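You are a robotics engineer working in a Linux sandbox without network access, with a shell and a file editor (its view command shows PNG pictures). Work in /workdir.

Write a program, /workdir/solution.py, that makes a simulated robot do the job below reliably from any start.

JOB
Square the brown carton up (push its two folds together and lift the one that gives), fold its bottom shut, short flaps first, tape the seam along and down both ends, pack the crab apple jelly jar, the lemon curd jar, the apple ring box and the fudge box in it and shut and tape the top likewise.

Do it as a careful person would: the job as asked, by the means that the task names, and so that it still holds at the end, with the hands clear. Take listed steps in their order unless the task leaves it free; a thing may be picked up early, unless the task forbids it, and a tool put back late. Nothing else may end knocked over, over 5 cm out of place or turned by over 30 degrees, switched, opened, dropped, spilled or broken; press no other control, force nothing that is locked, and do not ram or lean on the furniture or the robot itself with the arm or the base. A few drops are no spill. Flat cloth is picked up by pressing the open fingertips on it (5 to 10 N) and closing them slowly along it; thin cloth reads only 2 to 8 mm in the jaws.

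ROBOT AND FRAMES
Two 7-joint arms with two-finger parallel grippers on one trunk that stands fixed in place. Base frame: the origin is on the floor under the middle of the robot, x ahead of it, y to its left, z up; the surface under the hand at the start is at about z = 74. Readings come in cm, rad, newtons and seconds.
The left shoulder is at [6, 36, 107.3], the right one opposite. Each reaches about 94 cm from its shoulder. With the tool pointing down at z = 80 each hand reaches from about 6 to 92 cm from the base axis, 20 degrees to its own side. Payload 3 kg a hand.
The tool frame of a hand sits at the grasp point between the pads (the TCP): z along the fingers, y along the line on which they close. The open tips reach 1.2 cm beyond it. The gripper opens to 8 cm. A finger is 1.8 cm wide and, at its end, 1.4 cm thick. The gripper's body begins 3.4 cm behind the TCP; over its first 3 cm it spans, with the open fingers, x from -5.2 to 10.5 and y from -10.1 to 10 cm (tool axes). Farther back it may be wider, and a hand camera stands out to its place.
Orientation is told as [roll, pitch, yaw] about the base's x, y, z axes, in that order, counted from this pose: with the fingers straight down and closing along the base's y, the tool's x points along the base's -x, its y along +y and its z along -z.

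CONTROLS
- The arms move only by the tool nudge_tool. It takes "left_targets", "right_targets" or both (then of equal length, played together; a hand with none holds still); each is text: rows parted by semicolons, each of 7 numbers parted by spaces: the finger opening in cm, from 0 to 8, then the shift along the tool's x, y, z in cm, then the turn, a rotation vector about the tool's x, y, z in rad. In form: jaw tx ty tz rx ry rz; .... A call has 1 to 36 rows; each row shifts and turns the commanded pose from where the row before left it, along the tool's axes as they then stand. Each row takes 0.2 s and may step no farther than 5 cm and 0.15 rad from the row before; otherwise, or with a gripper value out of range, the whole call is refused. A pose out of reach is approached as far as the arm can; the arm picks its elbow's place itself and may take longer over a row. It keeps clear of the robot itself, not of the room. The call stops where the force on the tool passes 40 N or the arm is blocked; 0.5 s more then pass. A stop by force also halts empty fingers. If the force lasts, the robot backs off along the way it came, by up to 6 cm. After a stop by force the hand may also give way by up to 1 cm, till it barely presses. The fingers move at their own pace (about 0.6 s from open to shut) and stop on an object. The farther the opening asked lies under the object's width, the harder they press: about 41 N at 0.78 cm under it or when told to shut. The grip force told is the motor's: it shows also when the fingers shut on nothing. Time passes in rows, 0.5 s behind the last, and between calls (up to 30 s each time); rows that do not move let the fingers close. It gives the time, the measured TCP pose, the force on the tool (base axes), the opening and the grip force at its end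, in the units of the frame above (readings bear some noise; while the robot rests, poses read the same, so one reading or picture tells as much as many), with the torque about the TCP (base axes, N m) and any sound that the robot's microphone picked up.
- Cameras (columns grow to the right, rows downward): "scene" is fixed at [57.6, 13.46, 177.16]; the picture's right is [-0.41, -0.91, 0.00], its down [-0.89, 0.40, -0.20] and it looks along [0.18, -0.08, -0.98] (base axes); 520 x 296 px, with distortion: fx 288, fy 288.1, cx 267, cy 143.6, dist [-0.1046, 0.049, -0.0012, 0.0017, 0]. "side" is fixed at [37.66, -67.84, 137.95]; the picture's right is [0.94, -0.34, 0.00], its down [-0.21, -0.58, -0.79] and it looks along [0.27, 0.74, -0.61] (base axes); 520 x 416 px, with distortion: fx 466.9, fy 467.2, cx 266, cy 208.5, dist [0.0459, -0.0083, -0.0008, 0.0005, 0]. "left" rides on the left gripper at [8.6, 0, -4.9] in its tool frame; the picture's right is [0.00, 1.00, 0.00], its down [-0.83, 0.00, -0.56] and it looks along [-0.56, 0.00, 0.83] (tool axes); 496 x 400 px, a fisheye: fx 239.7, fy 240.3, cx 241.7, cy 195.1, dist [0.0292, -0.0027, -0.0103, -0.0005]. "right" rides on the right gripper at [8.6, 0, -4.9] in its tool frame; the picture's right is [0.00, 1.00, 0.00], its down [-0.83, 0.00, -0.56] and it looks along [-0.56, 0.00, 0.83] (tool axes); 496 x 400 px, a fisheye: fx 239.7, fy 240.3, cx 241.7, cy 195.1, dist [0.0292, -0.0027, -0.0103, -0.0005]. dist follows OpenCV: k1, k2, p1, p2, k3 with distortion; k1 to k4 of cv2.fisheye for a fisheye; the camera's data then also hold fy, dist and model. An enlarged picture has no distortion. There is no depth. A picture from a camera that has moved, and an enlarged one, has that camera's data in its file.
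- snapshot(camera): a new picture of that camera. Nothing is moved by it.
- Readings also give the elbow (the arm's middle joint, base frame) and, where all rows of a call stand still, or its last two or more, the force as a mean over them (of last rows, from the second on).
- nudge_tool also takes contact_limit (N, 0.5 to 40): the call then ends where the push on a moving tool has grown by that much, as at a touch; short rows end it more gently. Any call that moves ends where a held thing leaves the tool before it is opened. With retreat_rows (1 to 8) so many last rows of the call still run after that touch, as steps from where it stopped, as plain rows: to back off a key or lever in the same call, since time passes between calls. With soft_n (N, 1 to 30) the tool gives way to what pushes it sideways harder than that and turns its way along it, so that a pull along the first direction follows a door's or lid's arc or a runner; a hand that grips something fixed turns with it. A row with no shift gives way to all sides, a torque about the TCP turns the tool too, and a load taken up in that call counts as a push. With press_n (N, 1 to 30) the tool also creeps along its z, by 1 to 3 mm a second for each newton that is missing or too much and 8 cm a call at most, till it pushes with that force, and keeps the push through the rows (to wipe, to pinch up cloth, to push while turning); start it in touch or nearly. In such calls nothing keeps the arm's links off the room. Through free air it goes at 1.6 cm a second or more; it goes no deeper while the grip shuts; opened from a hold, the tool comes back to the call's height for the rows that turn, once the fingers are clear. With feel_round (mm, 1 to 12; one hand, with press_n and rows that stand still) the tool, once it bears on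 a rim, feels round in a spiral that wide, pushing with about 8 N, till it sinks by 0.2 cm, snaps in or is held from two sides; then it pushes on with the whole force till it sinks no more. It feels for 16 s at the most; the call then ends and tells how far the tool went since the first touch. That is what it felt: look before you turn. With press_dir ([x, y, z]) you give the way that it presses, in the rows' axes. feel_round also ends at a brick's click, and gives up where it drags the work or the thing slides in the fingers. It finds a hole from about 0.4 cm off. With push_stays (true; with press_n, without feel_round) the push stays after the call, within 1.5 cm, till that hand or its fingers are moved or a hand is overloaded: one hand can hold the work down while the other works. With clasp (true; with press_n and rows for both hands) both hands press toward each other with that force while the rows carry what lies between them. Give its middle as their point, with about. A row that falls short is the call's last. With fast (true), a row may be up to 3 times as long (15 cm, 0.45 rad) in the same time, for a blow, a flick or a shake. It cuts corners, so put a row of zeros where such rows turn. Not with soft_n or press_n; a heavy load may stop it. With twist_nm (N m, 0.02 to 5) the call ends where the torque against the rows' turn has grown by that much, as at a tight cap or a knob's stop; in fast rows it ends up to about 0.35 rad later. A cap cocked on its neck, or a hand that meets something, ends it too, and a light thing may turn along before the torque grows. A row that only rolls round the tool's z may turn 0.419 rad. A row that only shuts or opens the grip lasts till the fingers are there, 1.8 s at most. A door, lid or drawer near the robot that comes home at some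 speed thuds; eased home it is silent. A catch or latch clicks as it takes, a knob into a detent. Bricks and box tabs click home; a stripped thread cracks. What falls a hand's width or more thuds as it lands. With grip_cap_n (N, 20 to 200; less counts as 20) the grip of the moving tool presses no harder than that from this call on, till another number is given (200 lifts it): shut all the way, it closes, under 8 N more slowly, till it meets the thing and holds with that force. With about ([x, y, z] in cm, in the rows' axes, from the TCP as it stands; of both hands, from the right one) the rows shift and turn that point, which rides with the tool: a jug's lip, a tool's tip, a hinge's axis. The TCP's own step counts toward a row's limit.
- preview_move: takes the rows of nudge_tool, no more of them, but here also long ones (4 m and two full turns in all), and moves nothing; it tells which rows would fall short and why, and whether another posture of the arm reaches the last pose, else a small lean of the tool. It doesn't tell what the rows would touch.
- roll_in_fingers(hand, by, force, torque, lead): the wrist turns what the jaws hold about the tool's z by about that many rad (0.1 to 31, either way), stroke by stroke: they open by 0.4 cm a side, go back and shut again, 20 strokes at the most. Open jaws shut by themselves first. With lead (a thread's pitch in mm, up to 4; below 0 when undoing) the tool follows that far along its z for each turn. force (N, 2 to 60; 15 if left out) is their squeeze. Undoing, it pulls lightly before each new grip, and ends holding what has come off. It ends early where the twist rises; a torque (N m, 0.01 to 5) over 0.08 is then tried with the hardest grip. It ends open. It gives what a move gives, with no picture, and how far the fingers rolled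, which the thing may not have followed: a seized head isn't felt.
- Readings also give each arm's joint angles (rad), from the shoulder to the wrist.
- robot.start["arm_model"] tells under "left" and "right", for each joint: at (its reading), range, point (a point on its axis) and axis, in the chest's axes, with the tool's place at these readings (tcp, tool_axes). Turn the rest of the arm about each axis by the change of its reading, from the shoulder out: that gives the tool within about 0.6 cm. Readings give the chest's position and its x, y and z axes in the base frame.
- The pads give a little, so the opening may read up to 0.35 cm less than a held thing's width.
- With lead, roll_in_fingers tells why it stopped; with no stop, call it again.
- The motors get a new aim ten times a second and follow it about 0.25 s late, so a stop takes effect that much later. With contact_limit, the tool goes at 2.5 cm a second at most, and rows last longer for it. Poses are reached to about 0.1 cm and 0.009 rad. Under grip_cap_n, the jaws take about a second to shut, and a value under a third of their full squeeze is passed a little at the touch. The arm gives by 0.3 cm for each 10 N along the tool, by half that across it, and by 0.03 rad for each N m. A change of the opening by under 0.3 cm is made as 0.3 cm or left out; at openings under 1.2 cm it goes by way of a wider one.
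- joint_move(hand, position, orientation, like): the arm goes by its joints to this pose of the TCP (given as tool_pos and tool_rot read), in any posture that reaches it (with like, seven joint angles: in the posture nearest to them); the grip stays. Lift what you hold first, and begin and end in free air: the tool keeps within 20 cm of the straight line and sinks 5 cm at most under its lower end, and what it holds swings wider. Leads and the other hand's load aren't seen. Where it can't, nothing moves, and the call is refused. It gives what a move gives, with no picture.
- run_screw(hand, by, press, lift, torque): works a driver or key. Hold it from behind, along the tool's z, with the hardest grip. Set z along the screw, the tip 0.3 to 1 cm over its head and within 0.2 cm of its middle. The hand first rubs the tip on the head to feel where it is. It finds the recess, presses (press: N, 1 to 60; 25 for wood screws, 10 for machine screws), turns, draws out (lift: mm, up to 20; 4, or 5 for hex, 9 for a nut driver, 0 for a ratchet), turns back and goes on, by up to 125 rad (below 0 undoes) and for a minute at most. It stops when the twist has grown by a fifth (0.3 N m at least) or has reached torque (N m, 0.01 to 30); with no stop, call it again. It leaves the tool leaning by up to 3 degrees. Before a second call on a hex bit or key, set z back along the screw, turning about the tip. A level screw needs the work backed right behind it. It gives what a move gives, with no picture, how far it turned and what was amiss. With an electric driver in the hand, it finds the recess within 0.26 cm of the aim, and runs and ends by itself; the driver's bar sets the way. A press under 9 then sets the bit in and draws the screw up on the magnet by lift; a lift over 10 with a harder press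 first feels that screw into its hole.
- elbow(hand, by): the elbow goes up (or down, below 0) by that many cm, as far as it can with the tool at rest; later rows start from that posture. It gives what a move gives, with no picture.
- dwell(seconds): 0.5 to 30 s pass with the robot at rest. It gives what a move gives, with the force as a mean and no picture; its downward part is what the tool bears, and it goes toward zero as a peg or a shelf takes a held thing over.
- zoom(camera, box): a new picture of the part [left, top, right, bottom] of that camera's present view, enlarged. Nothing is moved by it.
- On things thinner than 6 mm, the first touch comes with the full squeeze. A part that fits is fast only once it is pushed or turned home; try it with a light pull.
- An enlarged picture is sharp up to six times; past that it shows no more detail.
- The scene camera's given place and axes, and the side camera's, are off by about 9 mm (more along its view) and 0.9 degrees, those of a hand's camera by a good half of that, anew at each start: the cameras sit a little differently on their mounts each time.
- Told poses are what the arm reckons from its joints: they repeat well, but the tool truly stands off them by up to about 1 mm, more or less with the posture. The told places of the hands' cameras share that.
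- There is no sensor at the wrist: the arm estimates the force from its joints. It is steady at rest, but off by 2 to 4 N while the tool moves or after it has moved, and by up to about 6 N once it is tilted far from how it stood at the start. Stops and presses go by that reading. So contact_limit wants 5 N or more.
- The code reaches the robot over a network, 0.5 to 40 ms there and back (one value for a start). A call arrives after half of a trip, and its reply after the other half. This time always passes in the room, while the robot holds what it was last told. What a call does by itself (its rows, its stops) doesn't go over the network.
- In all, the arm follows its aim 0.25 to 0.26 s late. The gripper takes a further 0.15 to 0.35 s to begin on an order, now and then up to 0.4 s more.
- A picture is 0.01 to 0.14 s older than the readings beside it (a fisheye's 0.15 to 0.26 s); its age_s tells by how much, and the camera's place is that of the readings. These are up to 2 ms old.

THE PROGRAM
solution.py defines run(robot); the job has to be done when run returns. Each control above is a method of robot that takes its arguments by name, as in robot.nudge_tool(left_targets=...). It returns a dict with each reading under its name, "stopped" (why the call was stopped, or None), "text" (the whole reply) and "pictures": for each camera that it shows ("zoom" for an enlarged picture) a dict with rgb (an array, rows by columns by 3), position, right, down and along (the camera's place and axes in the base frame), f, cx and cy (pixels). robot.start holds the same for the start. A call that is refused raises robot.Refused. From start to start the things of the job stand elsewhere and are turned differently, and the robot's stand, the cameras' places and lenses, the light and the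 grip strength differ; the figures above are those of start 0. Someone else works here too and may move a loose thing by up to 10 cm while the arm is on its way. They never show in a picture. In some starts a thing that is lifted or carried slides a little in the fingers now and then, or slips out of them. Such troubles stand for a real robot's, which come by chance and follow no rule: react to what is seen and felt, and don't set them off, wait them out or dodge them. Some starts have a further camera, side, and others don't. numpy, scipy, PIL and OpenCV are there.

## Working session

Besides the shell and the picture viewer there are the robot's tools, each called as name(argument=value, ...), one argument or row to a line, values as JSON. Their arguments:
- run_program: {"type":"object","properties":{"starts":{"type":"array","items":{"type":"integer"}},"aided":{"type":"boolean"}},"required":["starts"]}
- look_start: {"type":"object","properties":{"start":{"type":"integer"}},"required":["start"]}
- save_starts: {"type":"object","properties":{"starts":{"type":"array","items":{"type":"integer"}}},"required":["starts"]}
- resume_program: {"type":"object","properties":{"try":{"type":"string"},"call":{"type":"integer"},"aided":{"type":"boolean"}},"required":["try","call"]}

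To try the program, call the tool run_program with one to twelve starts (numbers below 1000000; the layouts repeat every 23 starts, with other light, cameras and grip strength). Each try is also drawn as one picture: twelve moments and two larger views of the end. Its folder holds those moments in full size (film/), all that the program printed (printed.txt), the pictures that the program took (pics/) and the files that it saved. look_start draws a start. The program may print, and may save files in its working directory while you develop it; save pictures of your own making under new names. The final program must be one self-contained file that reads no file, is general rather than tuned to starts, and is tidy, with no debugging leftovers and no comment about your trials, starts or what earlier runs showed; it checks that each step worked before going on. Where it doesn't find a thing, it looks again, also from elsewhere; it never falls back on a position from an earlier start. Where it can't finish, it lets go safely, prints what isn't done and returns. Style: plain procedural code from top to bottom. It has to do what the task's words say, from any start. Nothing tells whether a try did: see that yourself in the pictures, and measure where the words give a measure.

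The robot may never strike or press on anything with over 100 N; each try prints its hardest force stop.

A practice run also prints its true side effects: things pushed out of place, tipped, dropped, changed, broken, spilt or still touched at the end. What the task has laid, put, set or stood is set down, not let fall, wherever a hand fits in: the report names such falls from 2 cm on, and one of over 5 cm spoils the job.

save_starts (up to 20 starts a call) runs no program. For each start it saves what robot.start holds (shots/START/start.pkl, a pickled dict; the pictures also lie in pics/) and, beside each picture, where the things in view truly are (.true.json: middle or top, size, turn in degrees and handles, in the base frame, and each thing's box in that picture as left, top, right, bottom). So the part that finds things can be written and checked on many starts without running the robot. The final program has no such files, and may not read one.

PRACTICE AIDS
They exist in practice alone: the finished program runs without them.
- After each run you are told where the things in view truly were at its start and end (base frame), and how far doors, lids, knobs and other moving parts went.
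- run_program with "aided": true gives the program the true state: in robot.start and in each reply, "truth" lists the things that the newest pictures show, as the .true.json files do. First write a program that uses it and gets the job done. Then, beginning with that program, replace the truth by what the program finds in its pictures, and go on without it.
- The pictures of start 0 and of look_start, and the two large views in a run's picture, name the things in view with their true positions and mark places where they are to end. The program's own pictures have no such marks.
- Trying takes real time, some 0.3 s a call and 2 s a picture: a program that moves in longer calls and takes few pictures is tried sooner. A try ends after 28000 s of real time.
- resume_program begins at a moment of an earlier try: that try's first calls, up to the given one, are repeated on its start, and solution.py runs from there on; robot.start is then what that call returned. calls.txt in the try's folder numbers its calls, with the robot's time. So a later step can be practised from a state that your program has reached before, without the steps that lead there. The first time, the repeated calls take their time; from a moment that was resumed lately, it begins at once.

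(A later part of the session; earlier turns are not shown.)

```bash
cd /workdir && cat src/a_motion.py
```

```text
"""Set up a flat carton, tape its bottom, pack four goods in it and tape its top.

Things are found by fitting models of them to the pictures of the hands' cameras. After each step the robot looks again,
and repeats the step if it has not worked.
"""
import contextlib
import itertools
import math
import warnings

import cv2
import numpy as np
from scipy.ndimage import binary_fill_holes
from scipy.spatial import ConvexHull
from scipy.spatial.transform import Rotation as Rot

warnings.filterwarnings('ignore', message='Gimbal lock')

# Lengths are in cm and angles in degrees. A pose is (position, 3 x 3 matrix of the tool's axes).
HANDS = ('left', 'right')
SIDE = {'left': 1, 'right': -1}
UP = np.array([0.0, 0.0, 1.0])
DOWN = np.diag([-1.0, 1.0, -1.0])
TABLE = 74.0
TIP = 1.2                   # how far the fingertips reach beyond the TCP
FINGER = 0.88               # half of a finger's width
BODY = 3.4                  # how far behind the TCP the gripper's body begins
UNDERSIDE = np.array([[2.5, y, -BODY] for y in range(-10, 11, 5)] + [[7.3, 0, -4.7], [10.5, 0, -4.7]])     # of a hand that leans
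HAND = np.array([[x, y, -BODY] for x in (-2.5, 2.5) for y in range(-10, 11, 5)] + [[-5.2, 0, -4.3], [7.3, 0, -4.7], [10.5, 0, -4.7], [0, -4.4, TIP], [0, 4.4, TIP]])
EASY_REACH = 77.0           # up to here from its shoulder a hand takes things from straight above

# The carton. Its place is (x, y, yaw of its length); its flaps are counted from upright, inward.
LONG, SHORT, WALL, FLAP, CARD = 21.0, 15.0, 9.6, 7.5, 0.35
STEP, SLOT = 0.4, 0.3       # the short flaps are hinged so much lower; all flaps are so much narrower at each side
FLAT = 2.0                  # how far it gapes when flat
LYING, ON_FLAPS, ON_BASE = 0.0, 17.05, 9.8      # how it stands: the height of its upper hinges, if it has any

# The tape gun, in its own frame: x from the handle to the roller, y toward the roll, z up as it lies on the table.
GUN = 'tape gun'
HANDLE = 2.2                # its handle's thickness
GUN_AXIS = 2.9              # height of its middle plane as it lies
ROLL_AT, ROLLER_AT, ROLLER = np.array([13.1, 2.6, 0.0]), np.array([23.55, -3.35, 0.0]), 1.2
GRIP_AT = np.array([5.6, 0.0, 0.35])
END_AT, HANG = -3.6, 28.5   # where its handle's end is gripped, and how far it hangs down from there
GUN_TILT = 30.0             # so tilted, the hand's body rests on the handle and the gun cannot droop

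# The goods, each with the hand that takes it and its spot in the carton (along, across).
GOODS = {
    'crab apple jelly jar': dict(size=(5.0, 5.0, 6.2), colour='red', hand='left', spot=(-5.4, -4.0)),
    'lemon curd jar': dict(size=(5.0, 5.0, 6.2), colour='yellow', hand='right', spot=(4.6, 4.1)),
    'apple ring box': dict(size=(7.5, 4.0, 6.0), colour='green', hand='left', spot=(4.6, -2.8)),
    'fudge box': dict(size=(7.0, 4.5, 4.0), colour='purple', hand='right', spot=(-5.0, 2.9)),
}

S = {}                      # the robot, its newest readings, what it was last told and what it has found


class Failed(Exception):
    """A step did not work."""


# ---------------------------------------------------------------- geometry

def unit(v):
    v = np.asarray(v, float)
    return v / np.linalg.norm(v)


def sin(deg):
    return np.sin(np.radians(deg))


def cos(deg):
    return np.cos(np.radians(deg))


def rot(axis, deg):
    return Rot.from_rotvec(unit(axis) * math.radians(deg)).as_matrix()


def wrap(deg, period=360):
    return (deg + period / 2) % period - period / 2


def heading(deg):
    return np.array([cos(deg), sin(deg), 0.0])


def bearing(v):
    return math.degrees(math.atan2(v[1], v[0]))


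def down(yaw):
    return rot(UP, yaw) @ DOWN


def frame(z, y):
    z = unit(z)
    y = unit(np.asarray(y, float) - z * (np.asarray(y, float) @ z))
    return np.column_stack([np.cross(y, z), y, z])


def at(place, a, b, z):
    """The point a along and b across a place (x, y, yaw), z above the table."""
    return np.array([place[0], place[1], TABLE + z]) + a * heading(place[2]) + b * heading(place[2] + 90)


def shoulder(hand):
    return np.array([6.0, 36.0 * SIDE[hand], 107.3])


# ---------------------------------------------------------------- moving the arms

def call(control, **arguments):
    try:
        S['now'] = getattr(S['robot'], control)(**arguments)
    except S['robot'].Refused as refusal:
        raise Failed('the robot refused: %s' % refusal)
    S['heard'] += ' '.join(line for line in S['now']['text'].split('\n') if 'heard' in line)
    return S['now']


def pose(hand):
    now = S['now']
    return np.array(now[hand + '_tool_pos'], float), Rot.from_euler('xyz', now[hand + '_tool_rot']).as_matrix() @ DOWN


def force(hand):
    return np.array(S['now'][hand + '_contact_force'], float)


def gap(hand):
    return S['now'][hand + '_finger_gap']


def holds(hand):
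    return S['jaw'][hand] == 0 and gap(hand) > 1.5


def wait(seconds):
    call('dwell', seconds=seconds)


def setup(robot):
    S.update(robot=robot, heard='', at={}, put_back={}, fallen=set(), size={name: good['size'] for name, good in GOODS.items()})
    wait(0.5)
    S['cmd'] = {h: pose(h) for h in HANDS}
    S['jaw'] = {h: 8.0 for h in HANDS}


def rows(hand, poses):
    p0, r0 = S['cmd'][hand]
    out = []
    for p, r in poses:
        out.append('%.2f %.4f %.4f %.4f %.5f %.5f %.5f' % (
            S['jaw'][hand], *(r0.T @ (p - p0)), *Rot.from_matrix(r0.T @ r).as_rotvec()))
        p0, r0 = p, r
    return '; '.join(out)


def follow(paths, step=4.0, turn=0.14, jaw=None, **options):
    """Play the hands' paths (equally long lists of poses) together, in rows of at most step cm and turn rad."""
    for hand in paths:
        if jaw is not None:
            S['jaw'][hand] = jaw
    dense = {h: [] for h in paths}
    last = {h: S['cmd'][h] for h in paths}
    for goals in zip(*paths.values()):
        goal = dict(zip(paths, goals))
        spin = {h: Rot.from_matrix(last[h][1].T @ goal[h][1]).as_rotvec() for h in paths}
        n = math.ceil(max(max(np.linalg.norm(goal[h][0] - last[h][0]) / step, np.linalg.norm(spin[h]) / turn, 0.5)
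                          for h in paths) - 1e-6)
        for h in paths:
            dense[h] += [(last[h][0] + (goal[h][0] - last[h][0]) * k / n,
                          last[h][1] @ Rot.from_rotvec(spin[h] * k / n).as_matrix()) for k in range(1, n + 1)]
        last = goal
    for i in range(0, len(dense[hand]), 36):
        part = {h: dense[h][i:i + 36] for h in paths}
        reply = call('nudge_tool', **{h + '_targets': rows(h, part[h]) for h in paths}, **options)
        short = [line for line in reply['text'].split('\n') if 'short' in line]
        for h in paths:
            off = np.linalg.norm(pose(h)[0] - part[h][-1][0]) > 2.0
            S['cmd'][h] = pose(h) if reply['stopped'] or short or off else part[h][-1]
        if reply['stopped'] and 'contact_limit' in options:
            break
        if reply['stopped'] or short:
            raise Failed('a move did not finish: %s' % (reply['stopped'] or short[0]))
    return reply


def go(hand, *poses, **options):
    return follow({hand: poses or [S['cmd'][hand]]}, **options)


def approach(paths, step=1.0):
    """Play paths on which the hands should meet nothing, and stop at once if they do."""
    if follow(paths, step=step, contact_limit=12)['stopped']:
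        raise Failed('a hand met something on its way')


def both(poses, values, **options):
    """Move both hands through poses(side, value) for each of the values."""
    return follow({h: [poses(SIDE[h], v) for v in values] for h in HANDS}, **options)


def shifted(hand, by):
    p, r = S['cmd'][hand]
    return p + by, r


def lean_and_yaw(hand, p, r):
    """Split an orientation into a lean and the yaw by which the wrist gets there."""
    axis = np.cross(-UP, r[:, 2])
    lean = axis / (np.linalg.norm(axis) + 1e-12) * math.acos(np.clip(-r[2, 2], -1, 1))
    yaw = bearing(-(Rot.from_rotvec(-lean).as_matrix() @ r)[:, 0])
    middle = bearing(p - shoulder(hand)) - 57 * SIDE[hand]
    return lean, middle + wrap(yaw - middle)


def arc(hand, goal, n=8):
    """A straight path to a pose on which the wrist turns the way that it has room for."""
    start = S['cmd'][hand]
    (lean0, yaw0), (lean1, yaw1) = lean_and_yaw(hand, *start), lean_and_yaw(hand, *goal)
    return [(start[0] + (goal[0] - start[0]) * t,
             Rot.from_rotvec(lean0 + (lean1 - lean0) * t).as_matrix() @ down(yaw0 + (yaw1 - yaw0) * t))
            for t in np.arange(1, n + 1) / n]


def stretch(hand, p, r):
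    """By how much a pose asks for more than the arm's easy length from shoulder to wrist."""
    out = p - 20.7 * r[:, 2] - shoulder(hand)
    return max(0.0, math.hypot(out @ r[:, 2], np.linalg.norm(np.cross(out, r[:, 2])) - 8.5) - 70.5)


def within_reach(hand, p, r):
    return p - 1.1 * stretch(hand, p, r) * heading(bearing(p - 20.7 * r[:, 2] - shoulder(hand))), r


def travel(goals, height, **options):
    """Take the hands up to a height over the table, across, and down to their goals."""
    def high(p, r):
        return np.array([p[0], p[1], max(p[2], TABLE + height)]), r

    n = math.ceil(max(abs(lean_and_yaw(h, *g)[1] - lean_and_yaw(h, *S['cmd'][h])[1]) for h, g in goals.items()) / 48 + 0.01)
    paths = {}
    for hand, goal in goals.items():
        start = S['cmd'][hand]
        S['cmd'][hand] = high(*start)
        paths[hand] = [within_reach(hand, *via) for via in [high(*start)] + arc(hand, high(*goal), n)] + [goal]
        S['cmd'][hand] = start
    return follow(paths, **options)


def bear_down(hand, poses, newtons):
    """Step through the poses until the hand bears on something with a force."""
    free = force(hand)[2]
    for goal in poses:
        go(hand, goal, step=0.8)
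        if force(hand)[2] - free > newtons:
            return
    raise Failed('the %s hand meets nothing to bear on' % hand)


def rest(*hands, swing=1.1):
    """Take hands out of the way. With more swing an arm keeps its elbow out from here on, which leaves room for the other."""
    goals = {h: (np.array([56.0, 30.0 * SIDE[h], TABLE + 32]), down(-30 * SIDE[h])) for h in hands or HANDS}
    posture = np.array([0.07 - swing, -0.11 - 0.13 * swing, swing, 2.23, 0.24 * swing, 1.05, -0.4 - 0.19 * swing])
    travel(goals, 30)
    for hand, (p, r) in goals.items():
        for part in (1.0, 0.5, 1.0, 0.3, 1.0):
            joints = np.array(S['now'][hand + '_joint angles'])
            if abs(posture - joints).max() > 0.2:
                with contextlib.suppress(Failed):
                    call('joint_move', hand=hand, position=p.tolist(), orientation=Rot.from_matrix(r @ DOWN).as_euler('xyz').tolist(),
                         like=(joints + part * (posture - joints)).tolist())
                S['cmd'][hand] = pose(hand)


def back_off():
    """Lift both hands off whatever they bear on. A hand that carries something keeps it."""
    for hand in HANDS:
        try:
            p, r = S['cmd'][hand] = pose(hand)
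            if not holds(hand):
                go(hand, jaw=min(8.0, gap(hand) + 2))
                p = p - 2.5 * r[:, 2]
            go(hand, (p, r), within_reach(hand, p + UP * np.clip(TABLE + 30 - p[2], 3, 14), r), step=1.5)
        except Failed as trouble:
            print('The %s hand is not clear: %s' % (hand, trouble))


def attempt(action, *arguments):
    """Tell whether an action ran to its end; if not, the hands back off."""
    try:
        action(*arguments)
    except Failed as trouble:
        print('Trouble: %s' % trouble)
        back_off()
        return False
    return True


def tries(failure, count=3):
    yield from range(count)
    raise Failed(failure)
```

```bash
cd /workdir && cp -r src src_v5 && sed -n 1,400p src/c_steps.py
```

```text
# ---------------------------------------------------------------- looking at the carton

def top_of(q, hinge):
    return hinge + FLAP * cos(min(np.abs(q[4:]))) if hinge else 1 + SHORT * sin(q[3])


def eyes(place, top):
    """Both cameras on a carton, so that between them they see both ends and both sides."""
    target, height = at(place, 0, 0, top / 2), 26 + 0.6 * top
    return {h: within_reach(h, *view_pose(at(place, 0, 0, height) + away, target))
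            for h, away in (('left', 28 * heading(np.interp(place[2], [45, 80], [72, 88]))), ('right', 26 * heading(-126)))}


def see(*guesses):
    """Look at the carton. Each guess is its numbers and how it stands; the one that fits best is given, fitted."""
    for higher in tries('the carton is not to be made out'):
        if higher:
            views = look_round(3 * higher)
            middle = densest(views, [coloured(v, 'brown') & over_table(v, 6) for v in views], 6, 16)[0]
            fits = [(*find_carton(views, [*middle, q[2] + turn, *q[3:]], hinge), hinge) for q, hinge in guesses for turn in (0, -45, 45)]
            q, _, hinge = max(fits, key=lambda fit: fit[1])
            guesses = [(q, hinge), *guesses]
        top = max(top_of(*guess) for guess in guesses)
        travel(eyes(guesses[0][0], top), top + 7)
        S['views'] = look()
        q, merit, hinge = max(((*find_carton(S['views'], *guess), guess[1]) for guess in guesses), key=lambda fit: fit[1])
        if merit > 0.33:
            S['carton'] = q
            return q, hinge


def see_again(hinge, *guesses):
    return see(*[(guess, hinge) for guess in guesses])[0]


def with_flaps(q, shorts=None, longs=None):
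    q = np.array([*q, 0, 0, 0, 0, 0][:8], float)
    if shorts is not None:
        q[[4, 6]] = shorts
    if longs is not None:
        q[[5, 7]] = longs
    return q


def near(place, goal, distance, turn):
    return math.dist(place[:2], goal[:2]) < distance and abs(place[2] - goal[2]) < turn


def station(name):
    """Where the carton is worked on: within reach of both arms and well on the table."""
    return np.array([np.clip(S['table'][0] + 9.5, 67.5, 69), *{'flat': (-19, 90), 'roll': (-11, 90), 'work': (-1, 40)}[name]])


# ---------------------------------------------------------------- the goods

def survey():
    """Find the table and all that is on it. Gives the flat carton."""
    for higher in tries('the flat carton is not to be found'):
        views = look_round(3 * higher)
        find_table(views)
        flat, merit = calibrate(views)
        if merit > 0.3:
            find_table(views)
            for name in (GUN, *GOODS):
                locate(name, views)
            return flat


def leaning(yaw, lean):
    return rot(heading(yaw - 90), lean) @ down(yaw)


def lean_of(r):
    return round(math.degrees(math.acos(min(1.0, -r[2, 2]))))


def room_for(name, p, r, across):
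    """How far the fingers round a good, and the hand's low parts, stay from the gun and the other goods; 3 cm is plenty."""
    solids = lying_gun(S['at'][GUN]) + [good_model(S['at'][other], S['size'][other])[0] for other in GOODS if other != name]
    outlines = [cv2.convexHull(np.float32(solid.reshape(-1, 3)[:, :2])) for solid in solids]
    points = p + np.vstack([UNDERSIDE, [[0, across / 2 + 2, TIP], [0, -across / 2 - 2, TIP]]]) @ r.T
    return min(3.0, *(-cv2.pointPolygonTest(outline, (x, y), True) for outline in outlines for x, y, z in points if z < TABLE + 6.6))


def best_grip(name, depth):
    """The hand's pose on a good's top edge, and the width between its fingers.

    A good that is far off is taken by its near end with a leaning hand. The fingers may stand askew to it, since it turns as they shut."""
    hand, where, (length, width, height) = GOODS[name]['hand'], S['at'][name], S['size'][name]
    out = bearing(at(where, 0, 0, 0) - shoulder(hand))
    turn = wrap(where[2] - out, 180)
    if length == width:
        ways = [(out + turn, 0, width, 0, abs(turn + 15 * SIDE[hand]) / 100) for turn in range(-90, 91, 10)]
    else:
        ways = [(out + turn, -np.sign(turn) * skew, width, length / 2 - 1.4, skew / 20) for skew in (0, 10, 20, 30)]
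        ways.append((out + wrap(turn + 90, 180), 0, length, width / 2 - 1.4, 3 + 1 / (8 - length)))
    grips = []
    for (yaw, skew, across, back, risk), lean in itertools.product(ways, range(0, 43, 6)):
        r = leaning(yaw + skew, lean)
        p = at([*where[:2], yaw], -back * min(lean / 18, 1), 0, height - (1.8 if length > width == height else depth))
        if (p + UNDERSIDE @ r.T)[:, 2].min() > TABLE + 1.6:
            grips.append((room_for(name, p, r, across) - risk - lean / 30 - 6 * max(0.0, stretch(hand, p, r) - 1), p, r, across))
    return max(grips, key=lambda grip: grip[0])[1:]


def pick(name, depth):
    """Look at a good from close by and take it."""
    hand = GOODS[name]['hand']
    for _ in tries('the %s is not where it was seen' % name, 6):
        if name in S['fallen']:
            if math.dist(S['at'][name][:2], locate(name, look_at(hand, S['at'][name], 27))[:2]) < 12:
                S['fallen'].remove(name)
            continue
        p, r, across = best_grip(name, depth)
        travel({hand: (p + 8 * UP, r)}, 21, jaw=8 if lean_of(r) else min(8.0, across + 2.5))
        locate(name, look(hand))
        p, r, across = best_grip(name, depth)
        if math.dist(p + 8 * UP, pose(hand)[0]) < 2.5:
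            break
    go(hand, (p + 4 * UP, r), jaw=8 if lean_of(r) else min(8.0, across + 2.5))
    S['fallen'].add(name)
    approach({hand: [(p, r)]})
    go(hand, jaw=0, grip_cap_n=20)
    log('shut on %s %s lean %.0f yaw %.0f' % (name, across, lean_of(r), bearing(r[:, 1]) - 90))
    if abs(gap(hand) - across) > 0.8:
        go(hand, jaw=8)
        raise Failed('the %s is not between the fingers' % name)
    S['put_back'][hand] = p, r
    go(hand, (p + 3 * UP, r), step=1.5)
    log('picked ' + name)
    return p, r


def carry(name, spot, yaws, height, floor=0.0, lowest=0.0):
    """Set a good down on a spot, with the hand at one of the yaws. It comes over at a height, and the TCP goes no lower than lowest."""
    def above(z):
        return at([*spot, yaw], -back, 0, z), leaning(yaw, lean_of(r))

    hand = GOODS[name]['hand']
    p, r = pick(name, np.clip(floor + S['size'][name][2] - lowest, 0, 0.7))
    grip, back, across = floor + p[2] - TABLE, math.dist(p[:2], S['at'][name][:2]), gap(hand)
    yaw = max(yaws, key=lambda y: room_for(name, at([*spot, y], -back, 0, grip), leaning(y, lean_of(r)), across) - abs(y) / 100)
    end = max(grip + 0.1, lowest)
    travel({hand: above(grip + height)}, grip + height, step=3)
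    approach({hand: [above(end + 2.5)]}, step=1.5)
    go(hand, above(end), step=0.5, contact_limit=14)
    log('put %s %s %s' % (name, S['now']['stopped'], np.round(pose(hand)[0] - above(grip)[0], 2)))
    if not holds(hand) or pose(hand)[0][2] > TABLE + end + 1.8:
        raise Failed('the %s did not come down where it should' % name)
    go(hand, jaw=min(8.0, across + 1.1))
    go(hand, above(end + 4), above(grip + height + 2), step=2)
    S['at'][name] = np.array([*spot, yaw])
    S['fallen'].remove(name)


def put_back(hand, height=26):
    """Set what a hand holds down where it was taken from."""
    if holds(hand):
        p, r = S['put_back'][hand]
        travel({hand: (p + 7 * UP, r)}, height)
        go(hand, (p + 2.5 * UP, r), step=1.5)
        go(hand, (p, r), step=0.5, contact_limit=10)
        go(hand, jaw=min(8.0, gap(hand) + 3.5))
        go(hand, (p + 14 * UP, r))


def zone(place, half_length, half_width, shift=0.0):
    return [at(place, shift + a * half_length, b * half_width, 0)[:2] for a in (1, -1) for b in (1, -1)]


def park(name, others, *zones):
    """See that a good stands within easy reach, and clear of the work, the gun, the other goods and the zones."""
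    hand, free = GOODS[name]['hand'], np.ones(GRID.shape[:2], np.uint8)
    for corners in (*zones, zone(station('roll'), 33, 12), zone(S['at'][GUN], 6, 10.5, 2), *(zone(S['at'][n], 6.5, 6.5) for n in others)):
        cv2.fillConvexPoly(free, cv2.convexHull(np.int32(np.rint(corners - GRID[0, 0, :2])[:, ::-1])), 0)
    room = np.minimum(cv2.distanceTransform(free, cv2.DIST_L2, 5) - 4.5,
                      EASY_REACH - 1 - np.linalg.norm((GRID - shoulder(hand))[..., :2], axis=2))
    way = np.linalg.norm(GRID[..., :2] - S['at'][name][:2], axis=2)
    if room.flat[way.argmin()] < 0:
        merit = np.minimum(np.minimum(room, S['room'] - 6), 1.5) - way / 100 - 9 * (GRID[..., 1] * SIDE[hand] < 0)
        spot = GRID.reshape(-1, 3)[merit.argmax(), :2]
        print('park', name, np.array(spot), merit.max().round(1))  # DEV
        for _ in tries('the %s cannot be moved out of the way' % name, 5):
            if attempt(carry, name, spot, range(-60, 61, 20), 8):
                return
            put_back(hand)


def clear_table(flat):
    """Move those goods aside that stand where the carton or the hands will be."""
    names = sorted(GOODS, key=lambda name: S['at'][name][0])
    for n, name in enumerate(names):
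        park(name, names[:n], zone(flat, 19, 13) + zone(station('flat'), 19, 13))


def pack(name, q):
    """The hand is longer than the carton leaves room for, so it goes down only until its body is at the end wall's top."""
    hand = GOODS[name]['hand']
    for _ in tries('the %s does not get into the carton' % name, 5):
        rest()
        if math.dist(S['at'][name][:2], shoulder(hand)[:2]) > EASY_REACH + 1.5:
            park(name, [other for other in GOODS if other != name])
        spot, yaw = at(q, *GOODS[name]['spot'], 0), q[2] - 90 * SIDE[hand]
        if not attempt(carry, name, spot[:2], [yaw], 15, 2 * CARD, ON_BASE - STEP - BODY):
            put_back(hand)
        travel({hand: (spot + 25 * UP, down(yaw))}, 25)
        views = look(hand)
        q = see_again(ON_BASE, q)
        if is_packed(name, views, q):
            return q


# ---------------------------------------------------------------- squaring and moving the carton

def drag(place, goal, top, half):
    """Slide the shut or flat carton to another place with the fingertips of both hands on its top."""
    def hands(side, q):
        lean = 20 if side < 0 and half < 12 else 0
        r = rot(heading(q[2] + 90), -lean) @ down(q[2] + 90 + side * 90)
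        return at(q[:3], side * half, 0, top + FINGER * sin(lean) + q[3]) - TIP * r[:, 2], r

    place = place[:3]
    travel({h: hands(SIDE[h], [*place, 9.0]) for h in HANDS}, top + 12, jaw=7)
    approach({h: [hands(SIDE[h], [*place, 2.0])] for h in HANDS})
    both(hands, [[*place, 0.3], [*place, -0.25]], step=0.6)
    log('pressing')
    both(hands, [[*(place + (goal - place) * t), -0.25] for t in np.linspace(0, 1, 9)], step=1.2, turn=0.06)
    both(hands, [[*goal, 1.0], [*goal, 6.0]], step=2)


def carry_by_flap(place, goal, hinge):
    """Slide the open carton to another place by one of its upright long flaps."""
    def hold(q, z):
        return at(q, 0, -SHORT / 2 - CARD / 2, hinge + FLAP + z), down(q[2])

    place = place[:3]
    rest()
    travel({'right': hold(place, 3)}, hinge + FLAP + 5, jaw=4)
    approach({'right': [hold(place, -1.5)]})
    go('right', jaw=0, grip_cap_n=20)
    go('right', *[hold(place + (goal - place) * t, -1.3) for t in np.linspace(0, 1, 7)], step=1.0, turn=0.06)
    go('right', hold(goal, -1.5))
    go('right', jaw=4)
    go('right', hold(goal, 5))


def open_up(q):
    """The left fingers stop the fold that stays down; the right ones push the other fold in and carry it up and over."""
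    along = heading(q[2])
    low_fold = at(q, LONG / 2 + SHORT / 2 * cos(q[3]), 0, 0)

    def stop(angle, push, lift=0.0):
        lean = np.interp(angle, [30, 65], [0, 20])
        z = 0.3 + 2 * FINGER * sin(lean)
        heights, behind = np.array([z, z + 5.5 * cos(lean) + 4.32 * sin(lean)]), np.array([0, 4.32 * cos(lean) - 5.5 * sin(lean)])
        wall = min(0, *(((heights - CARD) * cos(angle) - CARD) / sin(angle) - behind)) if angle > 45 else 0
        r = rot(np.cross(along, UP), -lean) @ down(q[2] - 180)
        return low_fold - (wall + push) * along + (z + lift) * UP - r @ [-FINGER, 0, TIP], r

    def lift_fold(angle, push, bear=0.0, lift=0.0):
        wall = UP * sin(angle) - along * cos(angle)
        fold = low_fold + 0.37 * UP - LONG * along + SHORT * wall
        r = down(q[2])
        return fold + push * unit(low_fold + CARD * UP - fold) - bear * wall + lift * UP - r @ [-FINGER, 0, TIP], r

    def hands(side, angle):
        push = np.interp(angle, [8, 20, 34], [1.5, 0.7, 0.2])
        return stop(angle, push) if side > 0 else lift_fold(angle, push, np.interp(angle, [30, 70, 80, 92], [0, 0.2, 0.2, 0.55]))

    start = q[3]
    travel({'left': stop(start, -1.5, 1.2), 'right': lift_fold(start, -1.5, lift=1.5)}, 10 + SHORT * sin(start), jaw=6)
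    follow({'left': [stop(start, -1.5), hands(1, start)], 'right': [lift_fold(start, -1.5), hands(-1, start)]}, step=0.3)
    log('preloaded')
    both(hands, [*np.arange(start + 2, 91, 2), 92], step=1.0)
    log('opened')
    go('left', shifted('left', 2 * along), step=0.5)
    go('left', shifted('left', along + 8 * UP), shifted('left', 14 * along + 20 * UP))
    go('right', *[lift_fold(angle, 0.2, 0.5) for angle in range(94, 135, 2)], step=1.0)
    log('over')
    wait(4)
    go('right', *[lift_fold(angle, 0.2, np.interp(angle, [90, 120], [0, 0.4])) for angle in range(132, 89, -2)], step=1.0)
    go('right', shifted('right', 2 * UP), step=0.5)
    go('right', shifted('right', 5 * UP))


def square_up(q):
    q = see_again(LYING, q)
    for _ in tries('the carton does not open', 5):
        if q[3] < 20 and not near(q, station('flat'), 3, 6):
            attempt(drag, q, station('flat'), 0.95, 14)
            q = see_again(LYING, [*station('flat'), FLAT], q)
        else:
            attempt(open_up, q)
            q = see_again(LYING, [*at(q, SHORT / 2 * cos(q[3]), 0, 0)[:2], q[2], 88], q)
            if abs(q[3] - 90) < 9:
                return q


def clasp_pose(place, side, height, roll, apart):
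    """Fingertips toward an end wall; the hand is rolled about the carton's length and its wrist is kept off the table."""
    along, lean = heading(place[2]), -12 * cos(roll)
    r = rot(along, roll) @ frame(-side * along, np.cross(-side * along, UP)) @ rot([0, 1, 0], lean)
    return at(place, side * (LONG / 2 + CARD + apart + FINGER * abs(sin(lean))), 0, height) - TIP * r[:, 2], r


def roll_over(place, goal, first, last, start, end):
    """Clasp the end walls at a height, roll the hands from first to last, and set the carton down with the clasp at the end height."""
    def hands(side, q):
        return clasp_pose(q[0], side, *q[1:])

    place, free, squeeze = place[:3], 19.0, -0.7
    rest(swing=0.1)
    travel({h: hands(SIDE[h], (place, free, -90, 4)) for h in HANDS}, 30, jaw=5)
    both(hands, [(place, free, roll, 4) for roll in np.linspace(-90, first, 4)])
    approach({h: [hands(SIDE[h], (place, start + 1, first, 3)), hands(SIDE[h], (place, start, first, 1))] for h in HANDS})
    both(hands, [(place, start, first, squeeze)], step=0.4)
    log('clasped')
    if (force('left') - force('right')) @ heading(place[2]) < 12:
        raise Failed('the carton is not between the hands')
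    both(hands, [(place, 16.5, first, squeeze)], step=1.5)
    both(hands, [(place + (goal - place) * t, 16.5, first + (last - first) * t, squeeze) for t in np.linspace(0, 1, 37)[1:]], turn=0.1)
    log('rolled')
    both(hands, [(goal, end + 1, last, squeeze)], step=1.5)
    both(hands, [(goal, end, last, squeeze), (goal, end, last, 0.6)], step=0.35)
    both(hands, [(goal, end + 0.5, last, 3), (goal, free, last, 4)] + [(goal, free, roll, 4) for roll in np.linspace(last, -90, 5)])


def bring_to_work(q, hinge):
    """On its flaps the carton is set a little further round, since it turns back as its short flaps are folded."""
    goal = station('work') + [0, 0, 3 if hinge == ON_FLAPS else 0]
    for _ in tries('the carton cannot be moved to where it is worked on'):
        attempt(carry_by_flap, q, goal, hinge)
        q = see_again(hinge, [*goal, *q[3:]], q)
        if near(q, goal, 2, 7):
            return q


def stand_up(q):
    """Stand the carton on its top flaps, so that its bottom is up."""
    for _ in tries('the carton cannot be stood up'):
        attempt(roll_over, q, station('roll') + [2, 0, 0], -30, 60, 10.0, ON_FLAPS - WALL / 2)
        q, hinge = see((with_flaps(station('roll')), ON_FLAPS), (q, LYING))
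        if hinge == ON_FLAPS:
            return bring_to_work(q, hinge)


def turn_over(q):
    for _ in tries('the carton cannot be turned over', 5):
        if not near(q, station('roll'), 3, 10):
            attempt(drag, q, station('roll'), ON_FLAPS + 0.45, 9)
            q = see_again(ON_FLAPS, [*station('roll'), *q[3:]], q)
        else:
            attempt(roll_over, q, station('roll'), -160, 20, 10.2, 7.3)
            q, hinge = see((with_flaps(station('roll')), ON_BASE), (q, ON_FLAPS))
            if hinge == ON_BASE:
                return bring_to_work(q, hinge)


# ---------------------------------------------------------------- the flaps

def short_flap_pose(place, hinge, side, angle, radius, off=0.0):
    """The outside of one open finger on a short flap, so far from its hinge; the hand stays between the long flaps."""
    end = [*place[:2], place[2] + 90 - side * 90]
    r = rot(heading(end[2]), -25) @ down(end[2] + 95 + side * 5)
    a = LONG / 2 - radius * sin(angle) + (CARD + off) * cos(angle)
    z = hinge - STEP + radius * cos(angle) + (CARD + off) * sin(angle)
    return at(end, a, -2.0, z) - r @ [-FINGER, np.interp(angle, [90, 100], [5.4, 4.0]), TIP], r


def fold_shorts(q, hinge, most):
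    def hands(side, angle):
        return short_flap_pose(q, hinge, side, angle, np.interp(angle, [60, 100], [6.0, 4.3]))

    start = min(q[4], q[6])
    rest()
    travel({h: short_flap_pose(q, hinge, SIDE[h], start, 6.0, 2.0) for h in HANDS}, hinge + FLAP + 5, jaw=8)
    both(hands, np.linspace(start, most, 30), step=0.7)
    wait(12)
    log('shorts down')
    both(hands, np.arange(most, 50, -8), step=1.0)
    follow({h: [shifted(h, 2 * SIDE[h] * heading(q[2]) + 3 * UP), shifted(h, 3 * SIDE[h] * heading(q[2]) + 9 * UP)] for h in HANDS})


def long_flap_tool(place, side, lean):
    return rot(heading(place[2]), -side * lean) @ down(place[2] - side * 90)


def on_long_edge(place, hinge, side, angle, off, along):
    """The ends of the leaning fingers on a long flap's free edge, which folds it without tipping the carton."""
    r = long_flap_tool(place, side, np.interp(angle, [10, 40], [25, 35]))
    edge = at(place, along, side * (SHORT / 2 - FLAP * sin(angle) + CARD * cos(angle)), hinge + FLAP * cos(angle) + CARD * sin(angle))
    return edge + 0.2 * r[:, 0] - (TIP + off) * r[:, 2], r


def on_long_face(place, hinge, side, angle, radius, off, along, lean=35):
    r = long_flap_tool(place, side, lean)
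    normal = side * heading(place[2] + 90) * cos(angle) + UP * sin(angle)
    spot = at(place, along, side * (SHORT / 2 - radius * sin(angle)), hinge + radius * cos(angle))
    return spot + (CARD + off + FINGER * abs(r[:, 0] @ normal)) * normal - TIP * r[:, 2], r
```

```bash
cd /workdir && sed -n 400,770p src/c_steps.py; cat src/main.py
```

```text
def fold_long(hand, q, hinge):
    side = SIDE[hand]
    start, along = min(q[6 - side], 40), 2.0 if side > 0 else 0.0
    travel({hand: on_long_edge(q, hinge, side, start, 2.0, along)}, hinge + FLAP + 5, jaw=4)
    go(hand, *[on_long_edge(q, hinge, side, angle, -0.1, along) for angle in np.arange(start, 43, 2)],
       *[on_long_face(q, hinge, side, angle, np.interp(angle, [50, 90], [6.3, 4.2]), np.interp(angle, [60, 90], [0, -0.55]), along)
         for angle in range(50, 91, 4)], step=0.6)


def fold_longs(q, hinge):
    """One hand holds both short flaps down until the first long flap lies on them."""
    def hold(z):
        r = rot(heading(q[2]), 12) @ down(q[2] + 90)
        return at(q, 0, -3.1, hinge + z + FINGER * sin(12)) - TIP * r[:, 2], r

    rest()
    travel({'right': hold(5.5)}, hinge + FLAP + 5, jaw=8)
    go('right', hold(-0.15), step=0.6)
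    log('held')
    fold_long('left', q, hinge)
    log('left long')
    go('right', hold(2), hold(9), step=1.5)
    fold_long('right', q, hinge)
    wait(10)
    log('right long')
    follow({h: [shifted(h, 7 * UP)] for h in HANDS}, step=1.0)


def shut(q, hinge):
    """Fold the upper flaps in, the short ones first. They spring back part of the way until they are taped."""
    for _ in tries('the flaps do not stay folded', 6):
        if min(q[4], q[6]) < 45:
            attempt(fold_shorts, q, hinge, 120 if hinge == ON_FLAPS else 108)
            q = see_again(hinge, with_flaps(q, shorts=60), q)
        else:
            attempt(fold_longs, q, hinge)
            q = see_again(hinge, with_flaps(q, 88, 45), q)
            if min(q[5], q[7]) > 28 and min(q[4], q[6]) > 78:
                return q


def flap_root(place, hinge, long, side):
    """The middle of a flap's hinge, and the yaw in which the flap opens."""
    yaw = place[2] + (90 if long else 0) + (0 if side > 0 else 180)
    return at([*place[:2], yaw], (SHORT if long else LONG) / 2, 0, hinge if long else hinge - STEP), yaw


def inside_flap(place, long, side, angle, off=0.0):
    """A fingertip on the inner face of a flap that is opened outward by an angle."""
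    root, yaw = flap_root(place, ON_BASE, long, side)
    out = heading(yaw)
    r = rot(np.cross(UP, out), np.interp(angle, [10, 70], [20, 0] if long else [0, -15] if side > 0 else [20, -15])) @ down(yaw + 180)
    normal = UP * sin(angle) - out * cos(angle)
    return root + 5.5 * (out * sin(angle) + UP * cos(angle)) + (off + FINGER * abs(r[:, 0] @ normal)) * normal - TIP * r[:, 2], r


def splay(q, long):
    def hands(side, angle):
        return inside_flap(q, long, side, angle)

    travel({h: inside_flap(q, long, SIDE[h], 0, 1.2) for h in HANDS}, ON_BASE + FLAP + 4, jaw=4)
    both(hands, np.arange(0, 126, 5), step=0.8)
    wait(3)
    both(hands, np.arange(125, 50, -10), step=1.2)
    follow({h: [shifted(h, 7 * UP)] for h in HANDS})


def outside_flap(place, long, side, angle, off=0.0):
    """The side of the shut fingers against the edge of a flap that hangs outward, or their tip on its outer face."""
    root, yaw = flap_root(place, ON_BASE, long, side)
    out, along = heading(yaw), heading(yaw + 90)
    lean = np.interp(angle, [-35, 25], [0, 35 if long else 12])
    swing = np.interp(angle, [-50, -10], [15, 0]) * np.sign(along @ (root - shoulder('left' if side > 0 else 'right')))
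    r = rot(along, lean) @ rot(out, swing) @ down(yaw + 180)
    radial, normal = UP * cos(angle) - out * sin(angle), UP * sin(angle) + out * cos(angle)
    sunk = r[:, 2] if angle + lean < 0 else -radial
    return root + FLAP * radial + CARD * normal + 1.7 * sunk + (FINGER + off) * r[:, 0] - TIP * r[:, 2], r


def raise_flaps(q, long):
    def hands(side, angle):
        return outside_flap(q, long, side, angle)

    start, most = min(q[4 + long], q[6 + long]), 14 if long else 12
    travel({h: outside_flap(q, long, SIDE[h], start, 1.2) for h in HANDS}, ON_BASE + FLAP + 4, jaw=0)
    both(hands, np.linspace(start, most, 21), step=0.8)
    both(hands, np.linspace(most, -25, 5), step=1.2)
    follow({h: [shifted(h, 5 * UP)] for h in HANDS})


def open_top(q):
    """Bend the top flaps far out, since the hands are wider than the carton."""
    for _ in tries('the top flaps do not stay open'):
        for long in (0, 1):
            if max(q[4 + long], q[6 + long]) > -55:
                attempt(splay, q, long)
        q = see_again(ON_BASE, with_flaps(q, -71, -71), q)
        if max(q[4:]) < -55:
            return q


def raise_top(q):
    for _ in tries('the top flaps do not stay up'):
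        for long in (0, 1):
            if min(q[4 + long], q[6 + long]) < -22:
                attempt(raise_flaps, q, long)
        q = see_again(ON_BASE, with_flaps(q, -11, -11), q)
        if min(q[4:]) > -22:
            return q


# ---------------------------------------------------------------- the tape

GUN_IN_HAND = np.array([[cos(GUN_TILT), 0, sin(GUN_TILT)], [0, -1, 0], [sin(GUN_TILT), 0, -cos(GUN_TILT)]])
EDGE = 1.1                  # the carton's top edges are as good as rounded by so much
STRAIGHT, BOW = LONG / 2 + CARD - EDGE, (ROLLER + EDGE) * math.pi / 2     # the roller's way to an edge, and round it
TAIL = 5.3                  # how far the tape goes down the ends
GAP_PER_TWIST = 0.035       # each degree by which the handle twists in the grip parts the fingers by so much
FIRM_GRIP = 26.0            # with fewer newtons the handle twists before the rolling tape sticks to the ends

# The handle's lean along that way. The roller is drawn over the near edge and led over the far one: pushed end-on, it jams.
LEANS = ((-14.5, -12.5, -11.2, -9.75, 2.5, 8.3, 10.6, 12.0, 13.4), (-16, -8, 12, 38, 38, -20, -20, 20, 58))
PUSHES = ((2.5, 6.0, 9.6, 10.4, 12.6, 13.6), (11, 9, 9, 4, 4, 16))


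def gun_grip(place, lift):
    return at(place, GRIP_AT[0], 0, GUN_AXIS + GRIP_AT[2] + lift), rot(UP, place[2]) @ GUN_IN_HAND.T


def see_gun():
    """Look at the gun from close by. Gives its place if it lies on its plate."""
    for _ in tries('the tape gun is not where it was seen', 5):
        if GUN in S['fallen']:
            return None
        travel({'left': gun_grip(S['at'][GUN], 20)}, 26, jaw=6)
        place = locate(GUN, look('left'))
        if math.dist(gun_grip(place, 20)[0], pose('left')[0]) < 3 and GUN not in S['fallen']:
            return place


def take_gun(place):
    """Grip the handle. The gun's home is where it is first taken, whether or not it slips out later."""
    go('left', gun_grip(place, 6))
    S['put_back']['left'] = gun_grip(S.setdefault('gun home', place), 0)
    S['fallen'].add(GUN)
    approach({'left': [gun_grip(place, 0)]})
    go('left', jaw=0, grip_cap_n=200)
    if abs(gap('left') - HANDLE) > 0.25:
        go('left', jaw=6)
        raise Failed('the handle is not between the fingers')
    S['roller'], S['gun gap'] = ROLLER_AT - GRIP_AT, gap('left')


def end_grip(hand, gun, q, hinge):
    """The hand's pose on the end of a fallen gun's handle, and its distance from the carton."""
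    def room(r):
        points = (end + HAND @ r.T - at(q, 0, 0, 0)) @ np.transpose(footing(q)[1])
        return (abs(points) - [LONG / 2, SHORT / 2, top_of(q, hinge)]).max(axis=1).min()

    origin, (x, y, z) = gun_frame(gun)
    end, jaws = origin + END_AT * x, y if abs(y[2]) < 0.8 else z
    easy = heading(bearing(end - shoulder(hand)) - 57 * SIDE[hand])
    r = max((frame(jaws[2] * jaws - UP, side * jaws) for side in (1, -1)), key=lambda r: min(room(r), 2.5) - 0.3 * r[:, 0] @ easy)
    return end, r, room(r)


def right_gun(hand, gun, p, r, place, height):
    """Lift a fallen gun by its handle's end, so that it swings down between the fingers, and lay it on its plate at a place.

    If it can only be gripped across the other way, it is first stood on its roll with the handle up."""
    def laying(angle, behind):
        lean = np.interp(angle, [20, 70], [0, 50])
        spot = at(place, END_AT - behind + 1.25 * HANG * (1 - cos(angle)), 0, HANG * sin(angle) + GUN_AXIS * cos(angle))
        return within_reach(hand, spot, frame(sin(lean) * heading(place[2]) - cos(lean) * UP, sides.sum() * heading(place[2] + 90)))

    sides, upright = gun_frame(gun)[1][1:] @ r[:, 1], down(lean_and_yaw(hand, p, r)[1])
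    last = 0 if abs(sides[0]) > 0.5 else 38
    travel({hand: (p - 7 * r[:, 2], r)}, 32, jaw=6)
    approach({hand: [(p, r)]})
    go(hand, jaw=0, grip_cap_n=20)
    log('end grip')
    if not holds(hand):
        raise Failed('the handle is not between the fingers')
    S['put_back'][hand] = laying(last + 2, 0)
    go(hand, within_reach(hand, at([*p[:2], 0], 0, 0, height + HANG), upright), step=1.5)
    glog('hanging', place, 0)
    travel({hand: laying(80, 5)}, height + HANG, step=2.5, turn=0.1)
    glog('tilted', place, 0)
    go(hand, *[laying(angle, 5) for angle in np.linspace(80, last + 7, 12)], laying(last + 7, 0), step=1.5)
    go(hand, laying(last, 0), step=0.5, contact_limit=10)
    glog('laid', place, 0)
    go(hand, jaw=6)
    go(hand, shifted(hand, 12 * UP))
    S['at'][GUN] = place


def fetch_gun(gun, home, hinge):
    """Bring a fallen gun a step nearer home. The right hand passes it to the left; the carton makes way."""
    q = see_again(hinge, S['carton'], with_flaps(S['carton'], 90, 90))
    hand = min(HANDS, key=lambda h: max(1.0, stretch(h, *end_grip(h, gun, q, hinge)[:2])))
    p, r, room = end_grip(hand, gun, q, hinge)
    print('fetch', hand, 'room %.1f stretch %.1f' % (room, stretch(hand, p, r)))  # DEV
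    if stretch(hand, p, r) > 2:
        raise Failed('the tape gun is out of reach')
    aside = station('roll') + [0, -4 if p[1] > q[1] and hand == 'left' else 23, 0]
    rest()
    if (room < 1.5 or hand == 'right') and p[2] < TABLE + hinge and not near(q, aside, 3, 10):
        drag(q, aside, hinge + 0.45, 9)
        see_again(hinge, [*aside, *q[3:]], q)
    elif hand == 'left':
        right_gun(hand, gun, p, r, home, 4 + (top_of(q, hinge) if min(p[1], gun[1] + 15 * sin(gun[2])) < q[1] + 12 else 6))
    else:
        right_gun(hand, gun, p, r, station('roll') + [-5, -5, -100], 4 + max(gun[3], 6))


def return_gun(hinge):
    """Put the gun back, from wherever it may have fallen."""
    home = S.get('gun home', S['at'][GUN])
    for _ in tries('the tape gun cannot be put back', 12):
        if holds('left') and attempt(put_back, 'left', hinge + 12):
            S['at'][GUN] = home
            S['fallen'].discard(GUN)
        attempt(put_back, 'right')
        rest('right')
        if holds('left'):
            continue
        if GUN in S['fallen']:
            last = S['at'][GUN]
            gun = locate(GUN, look_at('left' if last[1] > -20 else 'right', last, 38))
            if gun_frame(gun)[1][2, 2] > 0.97 and gun[3] < 4.5 and near(gun, home, 10, 25):
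                S['at'][GUN] = gun[:3]
                S['fallen'].remove(GUN)
                rest('left', swing=0.1)
            elif math.dist(gun[:2], last[:2]) < 12:
                attempt(fetch_gun, gun, home, hinge)
        elif (gun := see_gun()) is not None:
            if near(gun, home, 2.5, 12):
                return S.pop('gun home', None)
            attempt(take_gun, gun)


def gun_pose(place, roller, lean, push):
    """The hand's pose with the roller at a point and the handle leaning ahead, set off so that the roller pushes with a force."""
    ahead = heading(place[2])
    x, y = -UP * cos(lean) - ahead * sin(lean), UP * sin(lean) - ahead * cos(lean)
    gun = np.column_stack([x, y, np.cross(x, y)])
    arm, r = gun @ S['roller'], gun @ GUN_IN_HAND.T
    give = 0.025 * push + 0.015 * r[:, 2] * (r[:, 2] @ push) + 0.0003 * np.cross(np.cross(arm, push), arm)
    return roller - arm + give, r


def on_seam(place, hinge, s, lean, push=0.0, off=0.0):
    """The gun with its roller s cm along the seam from the middle, round the edges and down the ends."""
    bend = np.clip((abs(s) - STRAIGHT) / BOW, 0, 1) * 90
    normal = np.sign(s) * heading(place[2]) * sin(bend) + UP * cos(bend)
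    inside = at(place, np.clip(s, -STRAIGHT, STRAIGHT), 0, hinge + CARD - 0.05 - EDGE - max(0.0, abs(s) - STRAIGHT - BOW))
    return gun_pose(place, inside + (EDGE + ROLLER + off) * normal, lean, -push * normal)


def touch_down(q, hinge, s, lean):
    """Lower the roller until it bears on the flaps, which tells how far it stands out of the hand."""
    go('left', on_seam(q, hinge, s, lean, off=1.0), step=1.0)
    bear_down('left', [on_seam(q, hinge, s, lean, off=off) for off in np.arange(0.2, -1.5, -0.2)], 6)
    p, r = pose('left')
    roller = p + r @ GUN_IN_HAND @ S['roller']
    S['roller'] = S['roller'] + [(roller[2] - (TABLE + hinge + CARD - 0.05 + ROLLER)) / cos(lean), 0, 0]
    log('touch %s' % S['roller'])


def hold_down(q, hinge):
    """The right hand holds both long flaps down at the near end."""
    def holder(z):
        r = rot(heading(q[2] + 90), -20) @ down(q[2])
        return at(q, -8.5, 0, hinge + z) - r @ [FINGER, 0, TIP], r

    travel({'right': holder(8)}, hinge + FLAP + 4, jaw=8)
    go('right', holder(1.5), step=0.6)
    go('right', jaw=4.5)
    go('right', holder(0.05), step=0.5)
    log('holder')


def tack(q, hinge):
    """A short piece of tape in the far half keeps the long flaps down, which frees the hand that holds them."""
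    touch_down(q, hinge, 3, 20)
    go('left', *[on_seam(q, hinge, s, np.interp(s, [3, 5], [20, 35]), 12) for s in np.arange(3.5, 7.6, 0.5)], turn=0.05)
    log('tack')
    go('left', shifted('left', 13 * UP), step=1.5)
    go('right', shifted('right', 2 * UP), shifted('right', 8 * UP), step=2)
    log('let go')


def lay_strip(q, hinge):
    """One strip up the near end, along the seam and down the far end, while the other hand steadies the carton.

    A weak grip gets a shorter lever on the ends, and presses the tape home there in dabs: it pushes hardest while it yields."""
    def steady(off):
        return on_long_face(q, hinge, -1, 90, 1.8, off, -2.0, lean=38)

    def gun(s, push):
        return on_seam(q, hinge, s, np.interp(s, LEANS[0], leans), push)

    def roll(*stops):
        S['heard'] = ''
        for first, last in zip(stops, stops[1:]):
            way = np.linspace(first, last, round((last - first) * 2.5) + 1)[1:]
            go('left', *[gun(s, np.interp(s, *PUSHES)) for s in way], turn=0.05)
            if weak and abs(last) > STRAIGHT + BOW:
                go('left', gun(last, 0), S['cmd']['left'], step=0.4)
            glog('  at %.1f' % last, q, hinge)
        return 'snap' not in S['heard']

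    end, leans, weak = STRAIGHT + BOW - EDGE + TAIL, list(LEANS[1]), S['now']['left_grip_force'] < FIRM_GRIP
    if weak:
        leans[0] -= 10
        leans[-1] += 2 * sum(stretch('left', *on_seam(q, hinge, end, leans[-1] + more)) < 1 for more in range(2, 13, 2))
    travel({'right': steady(2)}, hinge + 8, jaw=8)
    bear_down('right', [steady(off) for off in np.arange(-0.4, -1.5, -0.2)], 9)
    log('steady %s %s' % (leans[0], leans[-1]))
    go('left', *[on_seam(q, hinge, s, leans[0], off=off) for s, off in ((-9, 5), (-12, 3), (-end, 1.3))], step=3, turn=0.1)
    go('left', gun(-end, 11), step=0.4)
    roll(-end, -17.0, -15.7)
    whole = roll(-15.7, -14.4, 12.0)
    S['roller'] = rot(UP, -np.clip((gap('left') - S['gun gap']) / GAP_PER_TWIST, 0, 5)) @ S['roller']
    whole &= roll(12.0, 13.8, 15.1)
    roll(15.1, 16.4, end)
    go('left', on_seam(q, hinge, end, 40, 6), turn=0.04)
    glog('cut', q, hinge)
    S['whole'] = whole
    go('left', shifted('left', 3 * heading(q[2])), shifted('left', 3 * heading(q[2]) + 20 * UP), step=2)
    go('right', steady(5), step=2)


def tape(q, hinge):
    rest('left', swing=0.1)
    rest('right')
    if see_gun() is None:
        raise Failed('the tape gun does not lie on its plate')
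    take_gun(S['at'][GUN])
    hold_down(q, hinge)
    go('left', shifted('left', 3 * UP), step=1.0)
    travel({'left': on_seam(q, hinge, 3, 20, off=4)}, hinge + 12, step=3.5, turn=0.12)
    tack(q, hinge)
    lay_strip(q, hinge)


def seal(q, hinge):
    S['whole'] = False
    for _ in tries('the tape does not run along the seam and down both ends', 6):
        if not near(q, station('work'), 1.6, 3):
            attempt(drag, q, station('work'), hinge + 0.45, 9)
            q = see_again(hinge, [*station('work'), *q[3:]], q)
        attempt(tape, q, hinge)
        returned = attempt(return_gun, hinge)
        rest('left')
        q = see_again(hinge, with_flaps(S['carton'], 90, 90), S['carton'])
        if S['whole'] and min(q[4:]) > 80 and is_taped(S['views'], q, hinge):
            return q
        if not returned:
            raise Failed('the tape gun is not at hand')
        if min(q[5], q[7]) < 28:
            q = shut(q, hinge)


# ---------------------------------------------------------------- the job

def run(robot):
    setup(robot)
    to_do = ['square the carton up', 'fold its bottom shut', 'tape its bottom', *('pack the ' + name for name in GOODS),
             'fold its top shut', 'tape its top']
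    try:
        q = survey()
        clear_table(q)
        q = square_up(q)
        to_do.pop(0)
        q = shut(stand_up(q), ON_FLAPS)
        to_do.pop(0)
        q = seal(q, ON_FLAPS)
        to_do.pop(0)
        q = open_top(turn_over(q))
        for name in GOODS:
            q = pack(name, q)
            to_do.pop(0)
        q = shut(raise_top(q), ON_BASE)
        to_do.pop(0)
        seal(q, ON_BASE)
        to_do.pop(0)
    except Exception as trouble:
        print('Stopped: %s.' % trouble)
        back_off()
        for hand in HANDS:
            attempt(put_back, hand)
    attempt(rest)
    if 'gun home' in S:
        to_do.append('put the tape gun back')
    print('Not done: %s.' % ', '.join(to_do) if to_do else 'The carton is packed and taped.')
```

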